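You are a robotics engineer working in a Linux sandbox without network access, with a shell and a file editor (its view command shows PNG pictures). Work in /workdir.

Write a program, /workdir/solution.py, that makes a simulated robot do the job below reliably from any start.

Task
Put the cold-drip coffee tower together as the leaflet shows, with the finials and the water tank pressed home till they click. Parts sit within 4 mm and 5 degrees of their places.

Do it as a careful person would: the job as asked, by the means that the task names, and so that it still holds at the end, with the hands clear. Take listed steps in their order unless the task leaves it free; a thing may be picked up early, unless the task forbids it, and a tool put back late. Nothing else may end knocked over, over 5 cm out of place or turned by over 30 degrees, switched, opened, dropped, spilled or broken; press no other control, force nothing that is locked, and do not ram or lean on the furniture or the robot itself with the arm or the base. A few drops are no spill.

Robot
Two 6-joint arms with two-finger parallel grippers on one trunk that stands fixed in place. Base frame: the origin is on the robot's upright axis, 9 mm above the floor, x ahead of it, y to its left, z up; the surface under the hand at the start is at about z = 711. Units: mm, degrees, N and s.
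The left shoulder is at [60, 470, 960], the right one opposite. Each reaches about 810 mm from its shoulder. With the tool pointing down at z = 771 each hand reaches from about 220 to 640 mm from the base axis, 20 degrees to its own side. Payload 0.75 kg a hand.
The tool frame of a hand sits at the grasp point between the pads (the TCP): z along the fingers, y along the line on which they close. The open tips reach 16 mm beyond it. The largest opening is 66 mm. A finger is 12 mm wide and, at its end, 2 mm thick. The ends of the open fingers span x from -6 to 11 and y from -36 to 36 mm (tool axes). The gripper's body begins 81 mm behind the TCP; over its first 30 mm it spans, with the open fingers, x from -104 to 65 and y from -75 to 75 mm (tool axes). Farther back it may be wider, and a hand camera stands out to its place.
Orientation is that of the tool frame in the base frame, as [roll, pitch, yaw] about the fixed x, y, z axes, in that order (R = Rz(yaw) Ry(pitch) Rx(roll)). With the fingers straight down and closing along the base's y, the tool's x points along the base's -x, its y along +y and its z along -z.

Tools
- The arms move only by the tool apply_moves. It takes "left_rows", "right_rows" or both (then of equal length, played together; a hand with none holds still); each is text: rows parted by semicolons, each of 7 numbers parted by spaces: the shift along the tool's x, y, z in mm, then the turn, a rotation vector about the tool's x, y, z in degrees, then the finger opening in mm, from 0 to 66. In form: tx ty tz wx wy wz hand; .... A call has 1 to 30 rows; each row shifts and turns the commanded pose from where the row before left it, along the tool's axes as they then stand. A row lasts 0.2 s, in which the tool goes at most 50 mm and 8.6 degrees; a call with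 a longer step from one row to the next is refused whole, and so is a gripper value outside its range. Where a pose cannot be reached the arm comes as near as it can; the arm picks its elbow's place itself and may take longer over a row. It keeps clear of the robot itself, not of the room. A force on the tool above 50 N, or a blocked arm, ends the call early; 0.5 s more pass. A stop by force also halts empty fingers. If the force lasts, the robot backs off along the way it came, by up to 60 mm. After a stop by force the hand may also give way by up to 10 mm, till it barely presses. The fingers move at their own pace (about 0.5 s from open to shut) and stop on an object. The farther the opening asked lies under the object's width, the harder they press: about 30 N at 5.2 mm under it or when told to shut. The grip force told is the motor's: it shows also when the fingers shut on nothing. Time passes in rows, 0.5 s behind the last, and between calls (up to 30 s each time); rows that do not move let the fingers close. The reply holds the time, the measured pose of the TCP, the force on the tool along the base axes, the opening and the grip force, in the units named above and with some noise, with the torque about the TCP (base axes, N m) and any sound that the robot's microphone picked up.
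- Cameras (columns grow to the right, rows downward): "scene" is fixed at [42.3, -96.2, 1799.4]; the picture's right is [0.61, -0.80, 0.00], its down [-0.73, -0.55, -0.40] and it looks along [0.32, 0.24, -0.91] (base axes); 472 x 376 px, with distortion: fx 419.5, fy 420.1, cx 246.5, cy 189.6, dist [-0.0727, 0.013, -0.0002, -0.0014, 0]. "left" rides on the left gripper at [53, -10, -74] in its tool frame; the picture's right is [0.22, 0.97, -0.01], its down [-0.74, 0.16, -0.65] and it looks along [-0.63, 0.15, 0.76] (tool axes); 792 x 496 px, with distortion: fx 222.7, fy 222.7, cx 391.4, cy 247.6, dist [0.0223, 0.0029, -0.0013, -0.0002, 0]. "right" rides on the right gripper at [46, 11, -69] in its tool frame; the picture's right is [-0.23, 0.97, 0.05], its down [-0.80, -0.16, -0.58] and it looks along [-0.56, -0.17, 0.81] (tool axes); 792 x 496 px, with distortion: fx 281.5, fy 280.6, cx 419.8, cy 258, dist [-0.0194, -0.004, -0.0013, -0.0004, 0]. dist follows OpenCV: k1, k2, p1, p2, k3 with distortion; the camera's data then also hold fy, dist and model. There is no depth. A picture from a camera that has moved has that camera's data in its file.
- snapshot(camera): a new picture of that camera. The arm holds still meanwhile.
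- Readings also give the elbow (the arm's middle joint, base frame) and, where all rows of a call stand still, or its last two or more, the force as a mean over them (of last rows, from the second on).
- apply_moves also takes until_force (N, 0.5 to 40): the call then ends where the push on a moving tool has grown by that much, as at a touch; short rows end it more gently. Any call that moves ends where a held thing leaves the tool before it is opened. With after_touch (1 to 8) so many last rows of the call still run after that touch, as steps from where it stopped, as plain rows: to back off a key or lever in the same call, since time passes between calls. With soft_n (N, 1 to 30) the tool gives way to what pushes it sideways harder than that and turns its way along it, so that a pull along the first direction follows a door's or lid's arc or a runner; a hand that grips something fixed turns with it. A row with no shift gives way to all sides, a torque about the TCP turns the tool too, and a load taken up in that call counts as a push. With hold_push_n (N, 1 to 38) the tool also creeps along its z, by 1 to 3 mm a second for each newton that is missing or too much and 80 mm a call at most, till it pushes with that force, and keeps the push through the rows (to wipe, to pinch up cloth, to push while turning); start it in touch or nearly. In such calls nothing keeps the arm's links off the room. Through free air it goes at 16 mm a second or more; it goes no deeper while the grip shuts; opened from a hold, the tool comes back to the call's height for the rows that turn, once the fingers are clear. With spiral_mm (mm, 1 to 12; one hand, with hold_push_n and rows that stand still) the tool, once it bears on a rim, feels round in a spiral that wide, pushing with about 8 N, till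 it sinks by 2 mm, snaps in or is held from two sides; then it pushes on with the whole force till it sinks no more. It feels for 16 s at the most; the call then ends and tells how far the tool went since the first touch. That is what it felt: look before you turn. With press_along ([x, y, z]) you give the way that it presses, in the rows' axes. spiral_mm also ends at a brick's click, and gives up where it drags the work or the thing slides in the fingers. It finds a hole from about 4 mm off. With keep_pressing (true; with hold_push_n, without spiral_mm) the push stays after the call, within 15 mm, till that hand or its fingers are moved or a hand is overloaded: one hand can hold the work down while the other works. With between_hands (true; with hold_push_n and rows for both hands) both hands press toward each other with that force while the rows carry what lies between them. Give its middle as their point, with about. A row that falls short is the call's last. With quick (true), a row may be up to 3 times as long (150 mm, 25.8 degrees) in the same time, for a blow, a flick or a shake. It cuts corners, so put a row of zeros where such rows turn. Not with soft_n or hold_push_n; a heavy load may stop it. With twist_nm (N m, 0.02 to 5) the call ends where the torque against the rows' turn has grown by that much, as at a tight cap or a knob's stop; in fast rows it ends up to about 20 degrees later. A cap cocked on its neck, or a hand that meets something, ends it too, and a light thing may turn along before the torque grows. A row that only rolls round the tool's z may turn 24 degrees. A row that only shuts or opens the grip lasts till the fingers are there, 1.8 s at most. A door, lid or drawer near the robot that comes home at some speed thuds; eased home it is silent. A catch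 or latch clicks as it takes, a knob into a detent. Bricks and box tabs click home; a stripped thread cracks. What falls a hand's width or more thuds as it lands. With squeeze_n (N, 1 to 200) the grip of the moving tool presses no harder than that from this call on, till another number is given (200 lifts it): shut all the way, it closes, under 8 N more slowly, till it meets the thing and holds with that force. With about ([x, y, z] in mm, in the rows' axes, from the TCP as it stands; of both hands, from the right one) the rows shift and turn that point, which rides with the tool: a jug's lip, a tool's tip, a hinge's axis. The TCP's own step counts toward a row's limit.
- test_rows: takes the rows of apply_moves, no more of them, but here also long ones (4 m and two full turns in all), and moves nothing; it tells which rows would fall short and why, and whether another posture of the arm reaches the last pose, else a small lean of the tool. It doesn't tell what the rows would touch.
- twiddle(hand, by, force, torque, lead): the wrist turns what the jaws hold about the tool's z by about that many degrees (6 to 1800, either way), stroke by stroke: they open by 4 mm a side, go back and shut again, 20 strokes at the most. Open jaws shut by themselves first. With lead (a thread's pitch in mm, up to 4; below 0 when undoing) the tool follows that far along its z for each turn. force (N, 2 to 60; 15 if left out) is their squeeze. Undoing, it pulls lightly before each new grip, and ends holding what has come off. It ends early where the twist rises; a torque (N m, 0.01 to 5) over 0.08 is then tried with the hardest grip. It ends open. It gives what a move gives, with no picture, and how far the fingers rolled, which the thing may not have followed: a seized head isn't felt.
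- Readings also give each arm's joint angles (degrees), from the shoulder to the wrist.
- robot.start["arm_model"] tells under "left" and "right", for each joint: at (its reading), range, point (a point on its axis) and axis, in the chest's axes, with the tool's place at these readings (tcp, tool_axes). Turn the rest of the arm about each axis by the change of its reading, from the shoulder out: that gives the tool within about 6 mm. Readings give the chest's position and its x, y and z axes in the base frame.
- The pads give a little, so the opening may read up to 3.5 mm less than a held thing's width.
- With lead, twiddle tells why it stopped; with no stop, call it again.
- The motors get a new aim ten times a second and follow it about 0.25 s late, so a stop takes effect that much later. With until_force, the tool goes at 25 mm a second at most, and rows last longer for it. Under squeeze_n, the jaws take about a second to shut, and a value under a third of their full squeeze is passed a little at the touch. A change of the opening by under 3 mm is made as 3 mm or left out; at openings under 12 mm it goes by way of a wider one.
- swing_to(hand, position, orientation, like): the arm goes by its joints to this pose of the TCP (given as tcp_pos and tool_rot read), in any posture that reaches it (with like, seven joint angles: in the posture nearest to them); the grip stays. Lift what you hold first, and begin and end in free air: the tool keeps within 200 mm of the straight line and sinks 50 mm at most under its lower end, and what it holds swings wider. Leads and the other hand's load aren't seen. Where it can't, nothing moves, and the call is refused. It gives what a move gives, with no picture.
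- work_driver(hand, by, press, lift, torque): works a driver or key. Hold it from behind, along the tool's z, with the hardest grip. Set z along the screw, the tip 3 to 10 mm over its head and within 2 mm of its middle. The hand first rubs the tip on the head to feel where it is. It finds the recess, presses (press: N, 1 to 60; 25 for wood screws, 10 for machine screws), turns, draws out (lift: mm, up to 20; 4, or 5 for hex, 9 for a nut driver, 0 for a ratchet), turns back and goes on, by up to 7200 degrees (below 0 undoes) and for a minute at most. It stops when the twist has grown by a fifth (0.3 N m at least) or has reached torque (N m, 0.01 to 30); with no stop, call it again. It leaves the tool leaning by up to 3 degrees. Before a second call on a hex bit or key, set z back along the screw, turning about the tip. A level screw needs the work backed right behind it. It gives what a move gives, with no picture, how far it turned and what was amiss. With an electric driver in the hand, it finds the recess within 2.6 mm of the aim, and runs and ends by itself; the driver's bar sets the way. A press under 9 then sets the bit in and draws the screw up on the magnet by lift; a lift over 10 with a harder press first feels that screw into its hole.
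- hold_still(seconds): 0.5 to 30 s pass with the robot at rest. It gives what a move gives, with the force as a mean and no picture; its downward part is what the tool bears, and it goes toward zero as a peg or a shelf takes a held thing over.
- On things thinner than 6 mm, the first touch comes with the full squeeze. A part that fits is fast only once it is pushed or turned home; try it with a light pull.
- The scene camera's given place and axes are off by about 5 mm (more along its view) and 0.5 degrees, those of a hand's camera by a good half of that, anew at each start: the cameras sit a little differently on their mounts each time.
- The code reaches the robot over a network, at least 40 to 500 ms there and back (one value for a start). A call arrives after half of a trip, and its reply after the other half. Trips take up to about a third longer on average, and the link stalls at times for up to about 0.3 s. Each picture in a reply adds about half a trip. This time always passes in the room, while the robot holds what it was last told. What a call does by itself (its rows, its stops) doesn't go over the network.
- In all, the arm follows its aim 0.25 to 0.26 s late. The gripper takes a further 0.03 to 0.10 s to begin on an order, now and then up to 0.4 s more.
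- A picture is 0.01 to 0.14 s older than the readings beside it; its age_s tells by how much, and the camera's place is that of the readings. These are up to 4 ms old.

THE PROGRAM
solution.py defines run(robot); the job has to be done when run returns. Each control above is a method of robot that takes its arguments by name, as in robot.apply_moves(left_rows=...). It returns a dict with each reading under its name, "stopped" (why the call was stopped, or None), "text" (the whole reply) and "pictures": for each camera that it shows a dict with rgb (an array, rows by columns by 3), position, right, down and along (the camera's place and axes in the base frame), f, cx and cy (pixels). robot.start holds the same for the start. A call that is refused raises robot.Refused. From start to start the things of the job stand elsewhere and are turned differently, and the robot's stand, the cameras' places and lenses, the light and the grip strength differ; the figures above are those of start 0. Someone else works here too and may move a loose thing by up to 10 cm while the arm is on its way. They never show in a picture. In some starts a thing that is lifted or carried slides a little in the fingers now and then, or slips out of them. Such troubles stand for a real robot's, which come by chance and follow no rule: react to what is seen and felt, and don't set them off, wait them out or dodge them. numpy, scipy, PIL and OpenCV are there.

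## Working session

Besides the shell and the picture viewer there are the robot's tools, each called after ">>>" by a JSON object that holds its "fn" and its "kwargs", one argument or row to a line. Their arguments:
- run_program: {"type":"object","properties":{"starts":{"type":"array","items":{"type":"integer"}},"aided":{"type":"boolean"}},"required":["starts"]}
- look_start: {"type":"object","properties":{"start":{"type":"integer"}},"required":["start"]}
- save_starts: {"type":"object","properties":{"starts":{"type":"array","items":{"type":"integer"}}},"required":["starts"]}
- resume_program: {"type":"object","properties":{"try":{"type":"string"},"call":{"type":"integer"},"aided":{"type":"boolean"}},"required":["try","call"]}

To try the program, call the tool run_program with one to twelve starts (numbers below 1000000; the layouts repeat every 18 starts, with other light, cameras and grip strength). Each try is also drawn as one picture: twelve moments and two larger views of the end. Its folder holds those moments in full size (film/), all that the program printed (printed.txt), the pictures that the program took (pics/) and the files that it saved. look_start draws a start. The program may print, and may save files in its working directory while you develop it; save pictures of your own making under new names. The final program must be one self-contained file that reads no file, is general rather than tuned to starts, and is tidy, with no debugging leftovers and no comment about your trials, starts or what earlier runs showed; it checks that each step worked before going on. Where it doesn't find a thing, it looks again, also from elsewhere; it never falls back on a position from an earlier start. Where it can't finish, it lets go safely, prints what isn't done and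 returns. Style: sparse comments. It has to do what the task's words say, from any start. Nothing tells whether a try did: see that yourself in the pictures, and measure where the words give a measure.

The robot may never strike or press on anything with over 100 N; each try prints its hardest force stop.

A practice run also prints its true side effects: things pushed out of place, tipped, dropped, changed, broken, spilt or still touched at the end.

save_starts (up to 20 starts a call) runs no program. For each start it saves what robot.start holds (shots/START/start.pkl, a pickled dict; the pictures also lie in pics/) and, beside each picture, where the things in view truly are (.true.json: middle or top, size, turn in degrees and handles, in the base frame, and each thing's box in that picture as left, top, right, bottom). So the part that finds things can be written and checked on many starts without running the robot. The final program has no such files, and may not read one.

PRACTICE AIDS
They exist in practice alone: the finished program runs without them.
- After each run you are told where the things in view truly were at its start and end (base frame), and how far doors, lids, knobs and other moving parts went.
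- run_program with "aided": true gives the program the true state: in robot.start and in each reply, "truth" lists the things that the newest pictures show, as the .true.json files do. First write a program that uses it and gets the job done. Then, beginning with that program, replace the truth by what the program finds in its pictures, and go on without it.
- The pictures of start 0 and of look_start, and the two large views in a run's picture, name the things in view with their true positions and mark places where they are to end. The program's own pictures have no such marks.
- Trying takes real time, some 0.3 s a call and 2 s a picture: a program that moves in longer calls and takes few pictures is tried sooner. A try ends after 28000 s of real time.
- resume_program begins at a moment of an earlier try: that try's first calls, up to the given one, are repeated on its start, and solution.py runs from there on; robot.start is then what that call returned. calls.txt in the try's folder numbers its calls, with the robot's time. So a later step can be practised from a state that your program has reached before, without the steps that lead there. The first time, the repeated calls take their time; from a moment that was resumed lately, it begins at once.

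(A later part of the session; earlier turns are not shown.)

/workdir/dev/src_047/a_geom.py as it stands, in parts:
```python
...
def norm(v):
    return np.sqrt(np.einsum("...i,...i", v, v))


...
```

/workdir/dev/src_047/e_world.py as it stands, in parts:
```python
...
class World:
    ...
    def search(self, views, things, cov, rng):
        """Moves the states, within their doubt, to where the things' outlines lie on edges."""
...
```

>>> {"fn": "run_program", "kwargs": {
  "starts": [164,173,175,176,177,178,179]
}}

```text
start 164: the program ran to its end; ended at 1350 s after 891 calls; force stops 0; side effects: none; picture: runs/047_start164/film.png
truly, at the start (base frame, mm): tower base middle [342.0, -107.0, 736.0], turned -114.0 degrees; cork coaster middle [350.0, -455.0, 729.0], turned -115.0 degrees; coffee beaker middle [542.0, -144.0, 760.0], turned -135.0 degrees; long tower post middle [519.0, 162.0, 809.0], turned -99.0 degrees; short tower post middle [414.0, 72.0, 789.0], turned -99.0 degrees; long tower post middle [511.0, 110.0, 809.0], turned -99.0 degrees; short tower post middle [411.0, 114.0, 789.0], turned -95.0 degrees; long tower post middle [503.0, 58.0, 809.0], turned -99.0 degrees; short tower post middle [429.0, 163.0, 789.0], turned -110.0 degrees; filter shelf middle [375.0, -315.0, 728.0], turned 93.0 degrees; valve shelf middle [232.0, -321.0, 728.0], turned -98.0 degrees; grounds cup middle [286.0, 51.0, 757.0], turned 33.0 degrees; steel sieve middle [301.0, 231.0, 745.0], turned 113.0 degrees; drip spreader middle [212.0, -490.0, 732.0], turned -4.0 degrees; drip valve middle [441.0, 218.0, 748.0], turned -79.0 degrees; tank lid middle [538.0, -516.0, 738.0], turned 111.0 degrees
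truly, at the end (base frame, mm): tower base middle [342.0, -107.0, 736.0], turned -114.0 degrees; cork coaster middle [342.0, -108.0, 752.0], turned -65.0 degrees; coffee beaker middle [342.0, -107.0, 794.0], turned -69.0 degrees; short tower post middle [399.0, -133.0, 918.0], turned -98.0 degrees; long tower post middle [291.0, -144.0, 807.0], turned -169.0 degrees; short tower post middle [291.0, -144.0, 918.0], turned -178.0 degrees; long tower post middle [399.0, -134.0, 807.0], turned -49.0 degrees; filter shelf middle [329.0, -117.0, 857.0], turned 126.0 degrees; valve shelf middle [356.0, -114.0, 957.0], turned -115.0 degrees; grounds cup middle [342.0, -107.0, 878.0], turned 9.0 degrees; drip spreader middle [342.0, -107.0, 914.0], turned -43.0 degrees; drip valve middle [342.0, -107.0, 960.0], turned -159.0 degrees; tank lid middle [341.0, -107.0, 1064.0], turned 119.0 degrees; brass finial middle [291.0, -144.0, 971.0], turned 47.0 degrees; brass finial middle [336.0, -45.0, 971.0], turned -151.0 degrees; brass finial middle [399.0, -133.0, 971.0], turned -171.0 degrees
Looking afresh for the finial.
[] cpu 212 mem 325

start 173: the program ran to its end; ended at 1283 s after 918 calls; force stops 0; side effects: none; picture: runs/047_start173/film.png
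truly, at the start (base frame, mm): tower base middle [350.0, 73.0, 735.0], turned 169.0 degrees; cork coaster middle [306.0, -261.0, 729.0], turned 98.0 degrees; coffee beaker middle [477.0, 598.0, 758.0], turned 92.0 degrees; long tower post middle [492.0, 355.0, 804.0], turned -88.0 degrees; short tower post middle [409.0, 268.0, 786.0], turned -93.0 degrees; long tower post middle [493.0, 305.0, 804.0], turned -88.0 degrees; short tower post middle [390.0, 313.0, 786.0], turned -102.0 degrees; long tower post middle [495.0, 255.0, 804.0], turned -88.0 degrees; short tower post middle [385.0, 366.0, 786.0], turned -97.0 degrees; filter shelf middle [418.0, -169.0, 728.0], turned -71.0 degrees; valve shelf middle [264.0, -99.0, 728.0], turned -98.0 degrees; grounds cup middle [257.0, 466.0, 755.0], turned 42.0 degrees; steel sieve middle [306.0, 227.0, 744.0], turned 29.0 degrees; drip spreader middle [377.0, -370.0, 732.0], turned -37.0 degrees; drip valve middle [660.0, 354.0, 746.0], turned 6.0 degrees; tank lid middle [597.0, -203.0, 737.0], turned 60.0 degrees
truly, at the end (base frame, mm): tower base middle [351.0, 73.0, 735.0], turned 169.0 degrees; long tower post middle [306.0, 112.0, 802.0], turned -132.0 degrees; short tower post middle [339.0, 15.0, 907.0], turned 154.0 degrees; short tower post middle [407.0, 92.0, 907.0], turned 171.0 degrees; long tower post middle [339.0, 15.0, 802.0], turned 169.0 degrees; short tower post middle [307.0, 112.0, 907.0], turned -64.0 degrees; filter shelf middle [348.0, 58.0, 850.0], turned 168.0 degrees; valve shelf middle [349.0, 58.0, 944.0], turned 169.0 degrees; drip spreader middle [351.0, 73.0, 903.0], turned -94.0 degrees; drip valve middle [352.0, 72.0, 946.0], turned -50.0 degrees; tank lid middle [352.0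, 73.0, 1045.0], turned 139.0 degrees; brass finial middle [407.0, 92.0, 957.0], turned -76.0 degrees; brass finial middle [339.0, 15.0, 957.0], turned 37.0 degrees; brass finial middle [307.0, 112.0, 957.0], turned 153.0 degrees; water tank middle [352.0, 72.0, 997.0], turned 94.0 degrees
[] cpu 150 mem 320

start 175: the program ran to its end; ended at 1314 s after 1051 calls; force stops 0; side effects: none; picture: runs/047_start175/film.png
truly, at the start (base frame, mm): tower base middle [366.0, -53.0, 739.0], turned -85.0 degrees; cork coaster middle [245.0, -441.0, 733.0], turned -88.0 degrees; coffee beaker middle [554.0, 247.0, 765.0], turned 129.0 degrees; long tower post middle [486.0, 223.0, 816.0], turned -91.0 degrees; short tower post middle [385.0, 121.0, 796.0], turned -78.0 degrees; long tower post middle [486.0, 167.0, 816.0], turned -91.0 degrees; short tower post middle [396.0, 182.0, 796.0], turned -101.0 degrees; long tower post middle [485.0, 112.0, 816.0], turned -91.0 degrees; short tower post middle [396.0, 224.0, 796.0], turned -91.0 degrees; filter shelf middle [241.0, -226.0, 731.0], turned 123.0 degrees; valve shelf middle [413.0, -216.0, 731.0], turned 46.0 degrees; grounds cup middle [228.0, 231.0, 761.0], turned -85.0 degrees; steel sieve middle [309.0, 369.0, 749.0], turned -22.0 degrees; drip spreader middle [436.0, -380.0, 735.0], turned -172.0 degrees; drip valve middle [205.0, 321.0, 752.0], turned -28.0 degrees; tank lid middle [535.0, -474.0, 741.0], turned 24.0 degrees
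truly, at the end (base frame, mm): tower base middle [366.0, -53.0, 739.0], turned -85.0 degrees; cork coaster middle [367.0, -53.0, 756.0], turned -144.0 degrees; coffee beaker middle [366.0, -53.0, 801.0], turned 149.0 degrees; long tower post middle [329.0, 2.0, 814.0], turned -116.0 degrees; short tower post middle [338.0, -113.0, 931.0], turned -148.0 degrees; long tower post middle [432.0, -48.0, 814.0], turned -162.0 degrees; short tower post middle [432.0, -47.0, 931.0], turned 158.0 degrees; long tower post middle [338.0, -113.0, 814.0], turned -176.0 degrees; short tower post middle [328.0, 2.0, 931.0], turned -70.0 degrees; filter shelf middle [359.0, -69.0, 867.0], turned 155.0 degrees; valve shelf middle [356.0, -40.0, 972.0], turned 35.0 degrees; grounds cup middle [366.0, -54.0, 889.0], turned 24.0 degrees; drip valve middle [366.0, -53.0, 975.0], turned 67.0 degrees; tank lid middle [367.0, -53.0, 1086.0], turned 132.0 degrees; brass finial middle [338.0, -113.0, 987.0], turned -77.0 degrees; brass finial middle [432.0, -47.0, 987.0], turned -61.0 degrees
Looking afresh for the coaster.
[] cpu 206 mem 313

start 176: the program ran to its end; ended at 1218 s after 916 calls; force stops 0; side effects: none; picture: runs/047_start176/film.png
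truly, at the start (base frame, mm): tower base middle [338.0, -3.0, 727.0], turned -94.0 degrees; cork coaster middle [255.0, -364.0, 720.0], turned -103.0 degrees; coffee beaker middle [209.0, 366.0, 751.0], turned -159.0 degrees; long tower post middle [442.0, 290.0, 801.0], turned -83.0 degrees; short tower post middle [361.0, 186.0, 781.0], turned -80.0 degrees; long tower post middle [449.0, 237.0, 801.0], turned -83.0 degrees; short tower post middle [368.0, 236.0, 781.0], turned -87.0 degrees; long tower post middle [456.0, 183.0, 801.0], turned -83.0 degrees; short tower post middle [353.0, 279.0, 781.0], turned -83.0 degrees; filter shelf middle [430.0, -167.0, 719.0], turned -93.0 degrees; valve shelf middle [248.0, -169.0, 719.0], turned -83.0 degrees; grounds cup middle [232.0, 278.0, 748.0], turned 166.0 degrees; steel sieve middle [529.0, 355.0, 736.0], turned 125.0 degrees; drip spreader middle [588.0, -181.0, 723.0], turned 172.0 degrees; drip valve middle [255.0, 164.0, 739.0], turned -55.0 degrees; tank lid middle [585.0, -331.0, 728.0], turned 156.0 degrees
truly, at the end (base frame, mm): tower base middle [338.0, -3.0, 727.0], turned -94.0 degrees; cork coaster middle [339.0, -2.0, 743.0], turned -167.0 degrees; coffee beaker middle [338.0, -2.0, 786.0], turned -87.0 degrees; short tower post middle [402.0, -6.0, 913.0], turned -161.0 degrees; long tower post middle [303.0, -56.0, 799.0], turned 155.0 degrees; short tower post middle [303.0, -56.0, 913.0], turned 135.0 degrees; long tower post middle [402.0, -6.0, 799.0], turned -171.0 degrees; short tower post middle [310.0, 54.0, 913.0], turned 169.0 degrees; filter shelf middle [354.0, -4.0, 851.0], turned -94.0 degrees; valve shelf middle [330.0, -16.0, 952.0], turned 147.0 degrees; grounds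 cup middle [337.0, -4.0, 871.0], turned -94.0 degrees; drip spreader middle [337.0, -3.0, 908.0], turned -163.0 degrees; drip valve middle [339.0, -3.0, 955.0], turned 62.0 degrees; tank lid middle [338.0, -3.0, 1062.0], turned -117.0 degrees; brass finial middle [303.0, -56.0, 967.0], turned -63.0 degrees; brass finial middle [402.0, -6.0, 967.0], turned 34.0 degrees
Looking afresh for the finial.
[] cpu 169 mem 276

start 177: the program ran to its end; ended at 1199 s after 931 calls; force stops 0; side effects: none; picture: runs/047_start177/film.png
truly, at the start (base frame, mm): tower base middle [378.0, -124.0, 723.0], turned -162.0 degrees; cork coaster middle [241.0, -401.0, 717.0], turned 40.0 degrees; coffee beaker middle [281.0, 287.0, 746.0], turned -21.0 degrees; long tower post middle [519.0, 160.0, 793.0], turned -95.0 degrees; short tower post middle [427.0, 55.0, 774.0], turned -93.0 degrees; long tower post middle [515.0, 111.0, 793.0], turned -95.0 degrees; short tower post middle [428.0, 103.0, 774.0], turned -92.0 degrees; long tower post middle [510.0, 61.0, 793.0], turned -95.0 degrees; short tower post middle [429.0, 168.0, 774.0], turned -95.0 degrees; filter shelf middle [387.0, -319.0, 716.0], turned -106.0 degrees; valve shelf middle [263.0, -264.0, 716.0], turned -90.0 degrees; grounds cup middle [656.0, 171.0, 743.0], turned 68.0 degrees; steel sieve middle [367.0, 217.0, 732.0], turned -118.0 degrees; drip spreader middle [483.0, -519.0, 719.0], turned -48.0 degrees; drip valve middle [284.0, 81.0, 734.0], turned 41.0 degrees; tank lid middle [609.0, -453.0, 725.0], turned -176.0 degrees
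truly, at the end (base frame, mm): tower base middle [378.0, -124.0, 723.0], turned -162.0 degrees; cork coaster middle [377.0, -123.0, 738.0], turned -1.0 degrees; coffee beaker middle [377.0, -124.0, 779.0], turned 58.0 degrees; long tower post middle [319.0, -112.0, 791.0], turned -76.0 degrees; short tower post middle [396.0, -180.0, 896.0], turned -46.0 degrees; short tower post middle [417.0, -79.0, 896.0], turned -163.0 degrees; long tower post middle [397.0, -180.0, 791.0], turned -32.0 degrees; short tower post middle [319.0, -111.0, 896.0], turned 163.0 degrees; filter shelf middle [382.0, -138.0, 838.0], turned -162.0 degrees; valve shelf middle [364.0, -120.0, 932.0], turned 78.0 degrees; grounds cup middle [377.0, -123.0, 857.0], turned 42.0 degrees; drip spreader middle [377.0, -123.0, 892.0], turned 14.0 degrees; drip valve middle [378.0, -123.0, 935.0], turned -30.0 degrees; tank lid middle [378.0, -123.0, 1035.0], turned -159.0 degrees; brass finial middle [417.0, -79.0, 946.0], turned 79.0 degrees; brass finial middle [396.0, -180.0, 946.0], turned 123.0 degrees
[] cpu 170 mem 327

start 178: the program ran to its end; ended at 1177 s after 943 calls; force stops 0; side effects: none; picture: runs/047_start178/film.png
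truly, at the start (base frame, mm): tower base middle [362.0, 40.0, 731.0], turned 124.0 degrees; cork coaster middle [266.0, -298.0, 724.0], turned -158.0 degrees; coffee beaker middle [288.0, 322.0, 757.0], turned 25.0 degrees; long tower post middle [561.0, 288.0, 809.0], turned -98.0 degrees; short tower post middle [462.0, 205.0, 788.0], turned -113.0 degrees; long tower post middle [553.0, 232.0, 809.0], turned -98.0 degrees; short tower post middle [464.0, 245.0, 788.0], turned -98.0 degrees; long tower post middle [545.0, 176.0, 809.0], turned -98.0 degrees; short tower post middle [461.0, 292.0, 788.0], turned -109.0 degrees; filter shelf middle [415.0, -177.0, 723.0], turned -92.0 degrees; valve shelf middle [268.0, -145.0, 723.0], turned -98.0 degrees; grounds cup middle [403.0, 429.0, 753.0], turned 44.0 degrees; steel sieve middle [365.0, 218.0, 741.0], turned -62.0 degrees; drip spreader middle [594.0, -233.0, 727.0], turned 52.0 degrees; drip valve middle [537.0, 342.0, 744.0], turned 74.0 degrees; tank lid middle [422.0, -283.0, 733.0], turned -35.0 degrees
truly, at the end (base frame, mm): tower base middle [363.0, 41.0, 731.0], turned 124.0 degrees; cork coaster middle [362.0, 41.0, 748.0], turned 100.0 degrees; coffee beaker middle [363.0, 39.0, 793.0], turned 104.0 degrees; long tower post middle [358.0, 107.0, 807.0], turned 175.0 degrees; short tower post middle [423.0, 11.0, 925.0], turned 145.0 degrees; long tower post middle [307.0, 3.0, 807.0], turned -170.0 degrees; short tower post middle [307.0, 3.0, 925.0], turned 160.0 degrees; long tower post middle [423.0, 11.0, 807.0], turned -140.0 degrees; short tower post middle [358.0, 107.0, 925.0], turned 164.0 degrees; filter shelf middle [378.0, 33.0, 860.0], turned -116.0 degrees; valve shelf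 middle [350.0, 30.0, 966.0], turned 124.0 degrees; drip valve middle [364.0, 40.0, 970.0], turned 107.0 degrees; tank lid middle [364.0, 40.0, 1081.0], turned 89.0 degrees; brass finial middle [358.0, 107.0, 982.0], turned 171.0 degrees; brass finial middle [423.0, 11.0, 982.0], turned -143.0 degrees; brass finial middle [307.0, 3.0, 982.0], turned -125.0 degrees
[] cpu 161 mem 274

start 179: the program ran to its end; ended at 1674 s after 1053 calls; force stops 0; side effects: none; picture: runs/047_start179/film.png
truly, at the start (base frame, mm): tower base middle [309.0, -83.0, 723.0], turned 126.0 degrees; cork coaster middle [330.0, -503.0, 717.0], turned 82.0 degrees; coffee beaker middle [254.0, 343.0, 745.0], turned -154.0 degrees; long tower post middle [483.0, 196.0, 791.0], turned -92.0 degrees; short tower post middle [390.0, 100.0, 773.0], turned -92.0 degrees; long tower post middle [481.0, 147.0, 791.0], turned -92.0 degrees; short tower post middle [391.0, 149.0, 773.0], turned -92.0 degrees; long tower post middle [480.0, 97.0, 791.0], turned -92.0 degrees; short tower post middle [393.0, 199.0, 773.0], turned -92.0 degrees; filter shelf middle [419.0, -275.0, 716.0], turned -71.0 degrees; valve shelf middle [263.0, -274.0, 716.0], turned 80.0 degrees; grounds cup middle [297.0, 218.0, 742.0], turned 113.0 degrees; steel sieve middle [326.0, 116.0, 732.0], turned -80.0 degrees; drip spreader middle [541.0, -434.0, 719.0], turned 127.0 degrees; drip valve middle [572.0, 339.0, 734.0], turned -77.0 degrees; tank lid middle [474.0, -101.0, 724.0], turned 16.0 degrees
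truly, at the end (base frame, mm): tower base middle [310.0, -84.0, 723.0], turned 126.0 degrees; cork coaster middle [310.0, -84.0, 738.0], turned 58.0 degrees; coffee beaker middle [310.0, -84.0, 778.0], turned -69.0 degrees; short tower post middle [364.0, -109.0, 894.0], turned -146.0 degrees; long tower post middle [263.0, -119.0, 789.0], turned 155.0 degrees; short tower post middle [262.0, -120.0, 894.0], turned 169.0 degrees; long tower post middle [364.0, -109.0, 789.0], turned -160.0 degrees; filter shelf middle [324.0, -91.0, 837.0], turned -114.0 degrees; valve shelf middle [309.0, -71.0, 930.0], turned 6.0 degrees; grounds cup middle [311.0, -85.0, 856.0], turned 163.0 degrees; drip spreader middle [311.0, -85.0, 889.0], turned 148.0 degrees; drip valve middle [311.0, -86.0, 933.0], turned -56.0 degrees; tank lid middle [311.0, -85.0, 1031.0], turned -23.0 degrees; brass finial middle [304.0, -26.0, 943.0], turned -153.0 degrees; brass finial middle [364.0, -109.0, 943.0], turned 9.0 degrees; brass finial middle [262.0, -120.0, 943.0], turned -137.0 degrees
Looking afresh for the cup.
Looking afresh for the long post, which has slipped from the fingers.
[] cpu 197 mem 282
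```

```bash
cd /workdir; python3 dev/ev.py 047 | cut -c1-250; grep -E " end " runs/047_*/log.txt | python3 -c "
import sys,re,numpy as np
for l in sys.stdin:
    v=np.array(re.search(r'\[(.*)\]',l)[1].split(),float)
    if np.hypot(*v[:2])>2 or v[2]>2 or np.linalg.norm(v[3:])>2.5: print(l.strip())
"
```

```text
047_164 715 LOST finial 
047_173 232 peck longx2 
047_175 81 LOST coaster | 303 peck long | 869 LOST tank* | 874 refound | 897 peck tankx7 | 943 SLID 
047_176 716 LOST finial 
047_177 148 peck beakerx2 | 424 peck sievex3 
047_178 335 peck filterSx2 | 735 peck finial 
047_179 116 LOST cup | 166 peck beaker | 244 peck longx2 | 321 LOST long post* | 322 STOP | 327 refound | 330 LOST long post* | 406 peck longx2 
runs/047_start178/log.txt:693/858   end [ 0.6  0.8  0.4 -2.8 -0.  -0. ]
runs/047_start179/log.txt:1014/1601   end [-0.7 -2.1  0.2 -1.   0.1  0. ]
```

View /workdir/runs/047_start179/film.png

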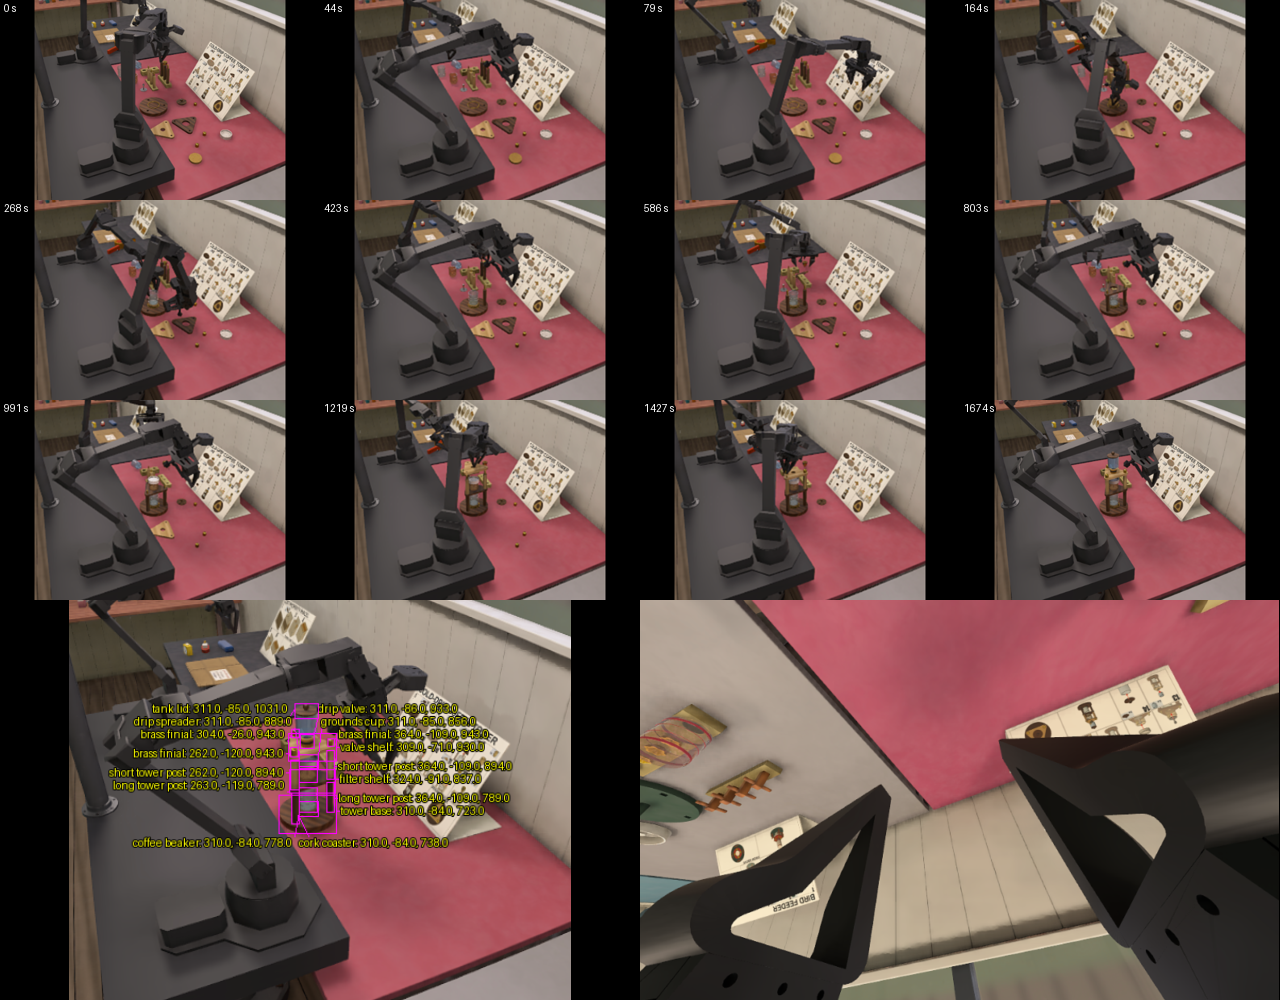

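```bash
cd /workdir/runs; awk -F/ '$1>=858 && $1<=1000' 047_start175/log.txt | grep -v "searched" | cut -c1-130 | head -150
```

```text
858/1093       inch [  0.2  -0.1 -13.8] step 6.0 owed -0.3 [-2.1  2.9  1.3] 
859/1094       inch [-0.2  0.1 -9. ] step 6.0 owed 1.2 [-1.8  2.5  1.4] 
860/1095       inch [-0.2  0.3 -3.9] step 4.5 owed 0.3 [-2.3  3.7  2. ] 
861/1096       inch [-0.4  1.  -2. ] step 2.2 owed 0.5 [ 0.5 -1.2  1.3] 
862/1096       inch [ 0.5 -0.3  0.1] step 2.2 owed 0.4 [ 1.5 -1.4  1. ] 
863/1097       inch [ -4.7 -10.6   1. ] step 6.0 owed 1.5 [-2.3  3.7  2.3] 
864/1098       inch [-1.8 -4.6  0.5] step 5.8 owed 0.2 [-2.2  3.6  1.7] 
865/1099       inch [-1.5 -2.2 -0.2] step 2.4 owed 0.3 [-1.9  2.6  2.3] 
866/1100       inch [-0.3 -0.5 -0.2] step 2.2 owed 0.3 [-2.8  4.2  1.8] 
867/1101   grip 61.8 of 60.6 [-0.1  0.2  1.9 -0.4  1.4 -0.3]
868/1107     glide [-1.2  1.1 -4.8  0.5  0.4 -0.4] [-0.2  0.7 -5.9] 
869/1107   obs tank 0.14 tower 1.00 BAD
869/1107   obs tank 0.14 tower 1.00 BAD
869/1107   obs tank 0.40 tower 1.00 BAD
869/1107   LOST tank [275.8  99.4 907.5] left
874/1107   refound [-0.8  0.2 45.7 -0.4 37.5 -0.2]
874/1107   obs tank 0.78 tower 1.00 
874/1107   to seat
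882/1107   obs tank 0.82 tower 0.94 
882/1107   in hand [-0.6  0.5 47.9 -0.4 38.2 -0.3]
883/1128     glide [ 1.6  0.8 -3.   0.2 -0.   0.3] [-2.1  1.6 -2.1] 
885/1128   obs tank 0.79 tower 0.94 
885/1128   in hand [-0.4  0.4 48.6 -0.5 38.8 -0.2]
886/1130       inch [ 0.2  0.5 -7.3] step 2.5 owed 0.8 [ 4.5 -4.5 -3.4] 
887/1131       inch [-0.1  0.9 -6.5] step 2.5 owed 2.3 [ 2.5 -0.2  1.6] 
888/1132       inch [-0.1  1.2 -6.4] step 2.5 owed 4.0 [ 2.4 -0.3  4.1] 
889/1133   at 0 [ 0.1 -1.  17.3 -0.7  0.1  0.3]
890/1134     glide [ 0.4  0.8 -4.7  0.7 -0.3  0. ] [-1.   1.1 -5.1] 
892/1134   obs tank 0.79 tower 0.95 
892/1134   in hand [-0.4 -0.1 47.5 -0.4 38.1 -0. ]
893/1137     glide [ 0.4 -0.6 -0.5  0.2 -0.2  0.1] [-1.8  1.5 -1.5] 
894/1138       inch [-0.1 -0.2 -6.9] step 2.5 owed -1.0 [ 1.3 -0.3  0.8] 
895/1139       inch [-0.3  0.2 -6.9] step 2.5 owed 2.5 [0.2 1.7 1.9] 
896/1140       inch [-0.3  0.2 -6.9] step 2.5 owed 4.3 [0.9 0.9 2.7] 
897/1140   at 1 [ 0.7 -0.5 17.7 -0.4 -0.1  0.2]
898/1141     glide [ 0.6  0.7 -5.6  0.7  0.4  0.2] [ 0.1 -0.4 -3.1] 
900/1141   obs tank 0.81 tower 0.94 
900/1141   in hand [-0.4 -0.3 47.7 -0.4 38.4  0.1]
901/1144       inch [-1.3 -1.2 -6.4] step 2.5 owed 2.6 [-1.1  1.6  0.9] 
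902/1145       inch [-1.1 -0.  -6.5] step 2.5 owed 4.4 [0.9 0.9 1.7] 
903/1146   at 2 [ 0.6 -0.1 17.3  0.2 -0.2  0.2]
904/1147     glide [ 0.4  0.3 -5.2  0.8 -0.4  0.2] [ 1.9 -2.5 -3.8] 
906/1147   obs tank 0.88 tower 0.96 
906/1147   in hand [-0.4 -0.7 47.6 -0.5 38.6  0.4]
907/1149       inch [-0.4  0.1 -6.8] step 2.5 owed 2.6 [-3.2  4.  -1.6] 
908/1150       inch [-0.4  0.6 -6.8] step 2.5 owed 4.4 [1.6 0.9 2.7] 
909/1151   at 3 [ 2.4 -0.5 17.6 -0.  -0.9 -0.1]
910/1152     glide [ 0.8  0.4 -5.5  0.7 -0.1  0.1] [-0.2 -0.7 -3.1] 
912/1152   obs tank 0.79 tower 0.95 
912/1152   in hand [-0.4 -0.6 47.9 -0.6 38.9  0.2]
913/1154       inch [-1.3  0.3 -6.4] step 2.5 owed 2.5 [ 4.  -4.9 -1.6] 
914/1155       inch [ 0.  -0.3 -6. ] step 2.5 owed 3.9 [ 5.7 -4.5  0.5] 
915/1156       inch [ 0.1  0.7 -6.2] step 2.5 owed 5.4 [-0.2  0.1  3.2] 
916/1157   at 4 [-0.2  0.8 17.3 -0.1  0.1  0.2]
917/1158     glide [ 0.1  1.2 -5.1  0.6 -0.3  0.1] [-2.2  3.  -4.4] 
919/1158   obs tank 0.87 tower 0.97 
919/1158   in hand [-0.4 -0.6 47.8 -0.7 39.   0.1]
920/1160       inch [-1.2 -0.2 -6.4] step 2.5 owed 2.1 [-0.7  1.4  0.5] 
921/1161       inch [-1.2  0.9 -6.4] step 2.5 owed 4.0 [ 1.4 -0.3  3.1] 
922/1162   at 5 [ 0.7 -0.2 17.3 -0.2 -0.2  0. ]
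923/1163     glide [ 0.7  0.9 -5.8  0.5 -0.   0.3] [-0.4 -0.7 -4.3] 
925/1163   obs tank 0.92 tower 0.97 
925/1163   in hand [-0.6 -0.6 46.9 -0.6 38.5  0. ]
926/1165       inch [-0.2 -0.2 -6.9] step 2.5 owed 3.1 [-3.9  4.2 -1.5] 
927/1166       inch [-0.3  1.1 -7.1] step 2.5 owed 4.8 [ 1.6 -0.6  3.1] 
928/1167   at 6 [ 1.4 -2.  17.9  0.4 -0.6  0.1]
929/1168     glide [ 1.4 -0.6 -5.   0.5 -0.  -0.2] [ 3.4 -3.3 -3.8] 
931/1168   obs tank 0.86 tower 0.93 
931/1168   in hand [-0.5 -0.7 47.  -0.7 38.5  0.1]
932/1170       inch [-0.2 -2.5 -6.3] step 2.5 owed 1.8 [ 5.3 -5.9 -1.1] 
933/1171       inch [ 0.4 -0.4 -6.9] step 2.5 owed 4.3 [-2.5  4.9 -0.6] 
934/1172   at 7 [-1.1  0.8 17.6  0.4 -0.2  0.5]
935/1174     glide [ -0.1   0.3 -10.1   1.   -0.    0. ] [ 0.1 -0.4 -5.8] 
935/1174   to ('RELAY', array([227.3, 172.3, 755.7]), np.float64(6.123233995736766e-17))
941/1174   obs tank 0.54 tower 1.00 
941/1174   in hand [ 4.1  1.9 62.8 -0.6 51.6 -2. ]
942/1187     glide [ 1.2  0.2 -0.5  0.1 -0.2 -0.1] [-2.   2.  -1.2] 
943/1187   obs tank 0.55 tower 1.00 
943/1187   SLID tank [ 1.5  0.4 -2.7] 0.15 0.27
943/1187   in hand [ 8.5  3.4 67.1 -0.9 55.4 -3. ]
944/1189     glide [-0.9  0.5 -0.5  0.3 -0.2 -0.3] [-3.   2.  -1.8] 
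945/1190       inch [-0.2  0.1 -4.1] step 2.5 owed 0.5 [-2.8  2.  -0.9] 
946/1191       inch [-0.5 -0.1 -1.8] step 2.2 owed 0.2 [-2.6  2.2 -1.4] 
947/1192       inch [-1.   0.4  0.2] step 2.1 owed 0.3 [-3.3  1.  -0.5] 
947/1192   at 0 [ 1.  -0.4 -0.2  0.2 -0.   0.2]
949/1194       let go [ 0.1 -0.8  0.5 -0.3 -0.1 -0.1] [ 0.3 -0.1  0.9]
950/1196     glide [ 1.1 -0.7  0.6 -0.1 -0.2 -0.2] [-3.5  0.7  1.3] 
951/1199     glide [ 0.3 -0.3 -0.6 -0.  -0.1  0.1] [-0.7  1.1 -3. ] 
952/1200 TANK left lean 60  cost 1.2 skew 0
956/1200   obs tank 0.91 tower 1.00 
956/1200    near
957/1208     glide [ 0.5 -1.   0.3  0.1  0.   0. ] [ 0.4 -0.1  1. ] 
958/1208   obs tank 0.86 tower 1.00 
958/1208    near
959/1209       inch [  0.2  -0.1 -46.5] step 6.0 owed 1.1 [ 0.6 -1.5  1.5] 
960/1210       inch [ -0.3  -0.7 -39.5] step 6.0 owed -0.2 [ 0.4 -0.5  0.7] 
961/1211       inch [ -0.9  -0.5 -33.5] step 6.0 owed -0.1 [ 1.8 -1.1  1.3] 
962/1212       inch [ -0.2   0.2 -27.4] step 6.0 owed -0.1 [ 2.7 -0.3  2. ] 
963/1213       inch [ -0.3  -0.4 -21.5] step 6.0 owed 0.1 [ 0.8 -0.4  1.2] 
964/1214       inch [  0.4  -0.5 -15.4] step 6.0 owed -0.1 [ 0.8 -0.1  1.8] 
965/1215       inch [-0.4  0.2 -9.4] step 6.0 owed 0.0 [-2.2  2.1  2.3] 
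966/1216       inch [ 0.4 -0.1 -4.3] step 4.7 owed -0.3 [-2.4  0.9  2.8] 
967/1217       inch [ 0.2  0.1 -2.1] step 2.2 owed -0.0 [-2.6  2.4  2.9] 
968/1218       inch [ 0.3 -0.3  0.8] step 2.2 owed -0.7 [-2.5  2.1  2.1] 
969/1218       inch [-8.  -6.8  0.7] step 6.0 owed 0.5 [ 3.4 -1.2 -2.6] 
970/1219       inch [-4.8 -3.5 -0.1] step 5.2 owed 1.0 [ 3.3 -1.5 -2.2] 
971/1220       inch [-1.8 -1.8 -0.1] step 3.0 owed 0.3 [ 3.6 -1.9 -2.9] 
972/1221       inch [-0.1  0.2  0.1] step 2.2 owed -0.2 [ 2.8 -1.7 -2.7] 
973/1223   grip 60.3 of 60.6 [ 0.6  0.3 -1.1  0.2  1.   0.1]
974/1225     glide [-0.5  1.3 -2.5  0.1  0.2 -0.3] [-1.   0.1 -5.6] 
975/1225   obs tank 0.82 tower 1.00 
975/1225   in hand [ 0.7  0.1 -1.2  0.2  2.1  0.1]
975/1225   to seat
981/1225   obs tank 0.90 tower 1.15 
981/1225   in hand [ 0.7 -0.1 -1.   0.1  1.8  0. ]
982/1236     glide [ 1.2 -0.1 -0.5 -0.1 -0.4  0.1] [-0.1 -0.1 -1.1] 
984/1236   obs tank 0.78 tower 1.04 
984/1236   in hand [ 0.7 -0.  -1.4  0.1  1.9  0.1]
985/1239       inch [-0.3  0.  -9. ] step 2.5 owed -0.0 [ 5.1 -4.8 -1.5] 
986/1240       inch [ 1.  -0.4 -6.7] step 2.5 owed 0.2 [ 4.5 -4.7 -2.2] 
987/1241       inch [ 0.1 -0.1 -3.3] step 2.5 owed -0.7 [ 1.  -0.4 -0.8] 
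988/1241       inch [-0.3  0.2 -1.8] step 2.2 owed 0.7 [ 1.6  0.1 -2.2] 
989/1242       inch [-0.4  0.1  0.6] step 2.1 owed 0.2 [ 0.8  0.  -0.7] 
990/1243       inch [-0.5 -0.2 -3.8] step 5.1 owed -1.3 [ 1.  -1.2 -1. ] 
991/1244       inch [-0.3  0.  -3.1] step 2.2 owed 1.5 [ 1.  -1.2 -1.6] 
992/1245       inch [-0.2  0.7 -3. ] step 2.2 owed 3.1 [0.  0.1 1.6] 
993/1246       inch [-0.3  1.2 -2.7] step 2.2 owed 4.1 [ 1.  -1.6  2.5] 
994/1247       inch [ 0.1  2.1 -2.5] step 2.2 owed 4.9 [ 2.3 -1.7  5. ] 
995/1248       inch [ 0.1  1.4 -2.6] step 2.2 owed 5.7 [ 4.6 -6.4  1.3] 
996/1249   at 0 [ 0.  -1.3  2.5 -0.8 -0.3  0.4]
997/1250       press [0.1 0.1 0.1 0.  0.  0.1] [ 1.6 -0.2  4.3] 60.3  
998/1252       press [ 0.1 -0.1 -0.  -0.1  0.1  0.2] [ 3.7 -2.8  9.1] 60.3  
999/1253       press [ 0.1 -0.2 -0.1 -0.2  0.1  0. ] [ 2.1 -1.2 13.5] 60.3  
1000/1254       press [-0.1  0.1 -0.1 -0.   0.2  0.2] [ 2.6 -3.1 16.2] 60.3  
```

```bash
cd /workdir/runs; awk -F/ '$1>=312 && $1<=375' 047_start179/log.txt | grep -v "searched\|inch" | cut -c1-150 | head -50
```

```text
312/514   obs long post 1.25 tower 1.00 
312/514    near
313/518     glide [0.8 0.3 0.9 0.3 0.1 0.3] [ 0.9 -0.2  2.4] 
318/524   grip 17.4 of 18.9 [-0.8 -0.6 -0.1  0.1 -0.1 -0. ]
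319/527     glide [-0.7  0.5 -1.1  0.1  0.2  0.1] [ 0.8  0.  -3.2] 
320/527   obs long post 1.21 tower 1.00 
320/527   in hand [-0.3 -0.3 -0.6  0.4  0.6 -0.2]
320/527   to seat
321/529   WIDTH 7.0
321/529   LOST long post [443.7 220.  976.9] left
322/530   swing STOP stopped (left hand): the held thing left the tool; the commanded pose is now the measured one [ 68.6  79.8 -73.7 -30.7 -32.7  35.
327/530   refound [-66.4  -0.3  -6.7   0.5 -40.8  -0.1]
327/530   obs long post 0.20 tower 1.00 BAD
327/530   to seat
330/549   WIDTH 0.0
330/549   LOST long post [310.9 -25.4 900.3] left
349/549    near
357/549   examined long post 90:82/0.92 88:59/0.79 90:59/0.73 90:52/0.73 88:48/0.71 90:47/0.67 90:45/0.72 91:40/0.64
357/549   found long post [490.8 241.1   9. ] [ 1.   0.3 -0. ]
365/549   obs beaker 0.74 tower 0.99 
365/549   inspected [-0.8  0.5 -0. ]
365/549 LONG POST left lean 70  cost 7.8 skew 0
370/549   obs long post 0.85 tower 1.00 
370/549    near
371/638     glide [0.6 0.3 1.6 0.1 0.  0.4] [-4.4  2.5  1.1] 
372/638   obs long post 1.03 tower 1.00 
372/638    near
```

```bash
cd /workdir; cat src/a_geom.py src/d_arm.py
```

```text
import contextlib
import copy
import heapq
import itertools
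from collections import Counter, defaultdict, namedtuple

import cv2
import numpy as np
from scipy.linalg import block_diag
from scipy.ndimage import gaussian_filter, maximum_filter
from scipy.spatial import ConvexHull, Delaunay, cKDTree
from scipy.spatial.transform import Rotation

HANDS = ("left", "right")
SHOULDER = {"left": np.array([60.0, 470.0, 960.0]), "right": np.array([60.0, -470.0, 960.0])}
UPPER_ARM, ELBOW_BEND, FOREARM, HAND_LENGTH = 305.94, np.arctan2(60, 300), 300.0, 199.7
UP = np.array([0.0, 0.0, 1.0])
DEG = np.pi / 180
SHUT, WIDEST = 0.5, 66.0
STIFFNESS = np.array([250, 250, 250, 120, 120, 120])
LINK_WEIGHTS = np.array([0.0079, 0.0086, 0.0028])
LONGEST_ROW = np.repeat([45, 8 * DEG], 3)
STILL = np.radians([0.02, 0.05, 0.05, 0.08, 0.04, 0.1])


# ---------------------------------------------------------------- geometry

def frame(rot=None, pos=(0, 0, 0)):
    out = np.eye(4)
    if rot is not None:
        out[:3, :3] = rot
    out[:3, 3] = pos
    return out


def inverse(pose):
    return frame(pose[:3, :3].T, -pose[:3, :3].T @ pose[:3, 3])


def apply(pose, points):
    return np.asarray(points, float) @ pose[:3, :3].T + pose[:3, 3]


def unapply(pose, points):
    return (points - pose[:3, 3]) @ pose[:3, :3]


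def turn(vector):
    return cv2.Rodrigues(np.asarray(vector, float))[0]


def turn_of(rot):
    return Rotation.from_matrix(rot).as_rotvec()


def rot_x(angle):
    return turn([angle, 0, 0])


def rot_y(angle):
    return turn([0, angle, 0])


def rot_z(angle):
    return turn([0, 0, angle])


def arccos(value):
    return np.arccos(max(-1.0, min(1.0, value)))


def norm(v):
    return np.sqrt(np.einsum("...i,...i", v, v))


def unit(v):
    return v / (norm(v)[..., None] + 1e-12)


def shifted(pose, by):
    return frame(pose[:3, :3], pose[:3, 3] + by)


def nudged(pose, step):
    return frame(turn(step[3:]) @ pose[:3, :3], pose[:3, 3] + step[:3])


def gap(a, b):
    return np.r_[b[:3, 3] - a[:3, 3], turn_of(b[:3, :3] @ a[:3, :3].T)]


def lever(arm):
    """Maps a small motion about one point to the same motion about that point plus arm."""
    out = np.eye(6)
    out[:3, 3:] = np.cross(arm, np.eye(3))
    return out


def tool_rot(heading, tilt, roll=0.0):
    return rot_z(heading) @ rot_y(np.pi - tilt) @ rot_z(roll)


def bearing(v):
    return np.arctan2(v[1], v[0])


def wrap(angle, period=2 * np.pi):
    return (angle + period / 2) % period - period / 2


def chain(side, q):
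    """Tool pose, and a point and the axis of each joint."""
    waist = rot_z(q[0])
    elbow = SHOULDER[side] + waist @ rot_y(q[1] + ELBOW_BEND)[:, 2] * UPPER_ARM
    fore = waist @ rot_y(q[1] + q[2]) @ rot_z(q[3])
    wrist = elbow + fore[:, 2] * FOREARM
    rot = fore @ rot_y(q[4]) @ rot_z(q[5])
    points = np.array([SHOULDER[side], SHOULDER[side], elbow, wrist, wrist, wrist])
    axes = np.array([UP, waist[:, 1], waist[:, 1], fore[:, 2], fore[:, 1], rot[:, 2]])
    return frame(rot, wrist + rot[:, 2] * HAND_LENGTH), points, axes


def jacobian(side, q):
    pose, points, axes = chain(side, q)
    return np.vstack([np.cross(axes, pose[:3, 3] - points).T, axes.T])


def joints(side, pose, near=np.zeros(6)):
    """Joint angles for a tool pose, with the wrist flipped whichever way is nearer."""
    wrist = pose[:3, 3] - pose[:3, 2] * HAND_LENGTH - SHOULDER[side]
    span, lean = norm(wrist), np.arctan2(np.hypot(*wrist[:2]), wrist[2])
    upper = lean - arccos((UPPER_ARM ** 2 + span ** 2 - FOREARM ** 2) / (2 * UPPER_ARM * span))
    fore = lean + arccos((FOREARM ** 2 + span ** 2 - UPPER_ARM ** 2) / (2 * FOREARM * span))
    m = (rot_z(bearing(wrist)) @ rot_y(fore)).T @ pose[:3, :3]
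    q = np.array([bearing(wrist), upper - ELBOW_BEND, fore - upper + ELBOW_BEND,
                  np.arctan2(m[1, 2], m[0, 2]), arccos(m[2, 2]), np.arctan2(m[2, 1], -m[2, 0])])
    flipped = np.r_[q[:3], wrap(q[3] + np.pi), -q[4], wrap(q[5] + np.pi)]
    return min(q, flipped, key=lambda option: np.abs(option - near) @ [0, 0, 0, 3, 2, 1])


# ---------------------------------------------------------------- arms

class Arm:
    """Drives one soft arm in joint angles, leading each joint by the lag that its friction causes."""

    def __init__(self, robot, side):
        self.robot, self.side = robot, side
        self.signs = np.array([-1, 1, 1, -1, 1, -1]) if side == "left" else np.ones(6)
        self.clicks = 0
        self.read(robot.start)
        self.aim = self.q.copy()
        self.opening = min(self.width, WIDEST)
        self.mount = inverse(self.pose) @ camera_pose(robot.start["pictures"][side])
        self.way = np.zeros(6)

    def read(self, reply):
        side = self.side
        self.pose = frame(Rotation.from_euler("xyz", reply[side + "_tool_rot"], degrees=True).as_matrix(),
                          reply[side + "_tcp_pos"])
        self.q = np.delete(reply[side + "_joint angles"], 2) * self.signs * DEG
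        self.q = self.joints_at(self.pose)
        self.width = reply[side + "_grip_width"]
        self.force = np.array(reply.get(side + "_mean force", reply[side + "_force"]))
        self.stopped = reply.get("stopped") or side + " hand out of reach" in reply.get("text", "")
        self.listen(reply)

    def listen(self, reply):
        heard = "".join(line for line in reply.get("text", "").splitlines() if line.startswith("heard"))
        self.clicks += heard.count("snap") - heard.count("pop")

    def joints_at(self, pose):
        """The joint readings are coarse; the pose refines them."""
        weight = np.array([1, 1, 1, 60, 60, 60])
        j = jacobian(self.side, self.q) * weight[:, None]
        miss = gap(chain(self.side, self.q)[0], pose) * weight
        return self.q + np.linalg.solve(j.T @ j + 100 * np.eye(6), j.T @ miss)

    def stretch(self, q):
        """How far out the elbow, the wrist and the tool stand."""
        pose, points, _ = chain(self.side, q)
        return (np.array([points[2], points[3], pose[:3, 3]]) - points[0]) @ rot_z(q[0])[:, 0]

    def lag(self, q, way):
        """How far each joint rests from its aim after turning down (way -1) or up (way 1)."""
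        out = self.stretch(q)
        load = out @ LINK_WEIGHTS
        sag = np.array([0, 0.16 + 0.185 * load, 0.36, 0, 0.02 + (out[2] - out[1]) / 900, 0])
        return (sag - way * np.array([0.09, 0.55 + 0.085 * load, 0.36, 0.07, 0.14, 0.07])) * DEG

    def line_to(self, q):
        return list(np.linspace(self.q, q, int(np.abs(q - self.q) @ [25, 25, 16, 9, 9, 8]) + 3)[1:])

    def swing(self, q):
        """Goes to a posture straight through joint space. Rows lift a stretched arm, which falls behind in a swing."""
        stretched = list(itertools.takewhile(lambda at: self.stretch(at) @ LINK_WEIGHTS > 7, self.line_to(q)))
        if stretched and q[1] < self.q[1] - 2 * DEG:
            self.follow(stretched, keep=0.7)
            if self.stopped or np.allclose(stretched[-1], q):
                return
        way = np.where(np.abs(q - self.q) > 0.3 * DEG, np.sign(q - self.q), 0)
        aim = q - self.lag(q, way)
        pose = chain(self.side, aim)[0]
        try:
            self.read(self.robot.swing_to(
                hand=self.side, position=pose[:3, 3].tolist(),
                orientation=Rotation.from_matrix(pose[:3, :3]).as_euler("xyz", degrees=True).tolist(),
                like=np.insert(aim * self.signs / DEG, 2, 0).tolist()))
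            self.way, self.aim = way, self.q - self.lag(self.q, 0) if self.stopped else aim
        except self.robot.Refused:
            log("  refused", self.q / DEG, q / DEG)
            self.follow(self.line_to(q), keep=0.7)

    def play(self, aims):
        aims = [q for a, b in zip([self.aim] + aims, aims)
                for q in np.linspace(a, b, int(norm(jacobian(self.side, a) @ (b - a) / LONGEST_ROW)) + 2)[1:]]
        for first in range(0, len(aims), 30):
            rows = []
            for aim in aims[first:first + 30]:
                step = inverse(chain(self.side, self.aim)[0]) @ chain(self.side, aim)[0]
                rows.append(" ".join("%.4f" % v for v in (*step[:3, 3], *turn_of(step[:3, :3]) / DEG, self.opening)))
                self.aim = aim
            self.read(self.robot.apply_moves(**{self.side + "_rows": ";".join(rows)}))
            if self.stopped:
                self.aim = self.q - self.lag(self.q, 0)
                return

    def follow(self, path, keep=0.0):
        """Goes through joint angles, one row each. Each row keeps a share of the lag that the model doesn't explain."""
        here, aims = self.q, []
        unexplained = self.q - self.aim - self.lag(self.q, self.way)
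        for q, ahead in zip(path, path[1:] + path[-1:]):
            self.way = np.where(np.abs(ahead - here) > STILL, np.sign(ahead - here), self.way)
            here = np.where(np.abs(q - here) > STILL, q, here)
            unexplained = unexplained * keep
            aims.append(here - self.lag(here, self.way) - unexplained)
        self.play(aims + aims[-1:])

    def step_for(self, move):
        return joints(self.side, nudged(self.pose, move), self.q) - joints(self.side, self.pose, self.q)

    def shift(self, by):
        self.follow([self.q + self.step_for(np.r_[by, 0, 0, 0])], keep=1)

    def load_for(self, newtons):
        return -newtons * jacobian(self.side, self.q)[2] / 1000 / STIFFNESS

    def bear_down(self, newtons, move):
        """Presses straight down that much harder, and corrects the pose by a small move."""
        self.play(list(np.linspace(self.aim, self.aim + self.load_for(newtons) + self.step_for(move), 3)[[1, 2, 2]]))

    def relax(self, newtons=0.0):
        """Takes off all pressure, but for that much downward."""
        self.way = np.zeros(6)
        self.play(list(np.linspace(self.aim, self.q - self.lag(self.q, 0) + self.load_for(newtons), 3 + int(newtons))[1:]))

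    def grip(self, opening):
        self.opening = float(np.clip(opening, 0, WIDEST))
        self.play([self.aim] * 2)

    def rest(self, seconds=0.5):
        self.read(self.robot.hold_still(seconds=seconds))
```

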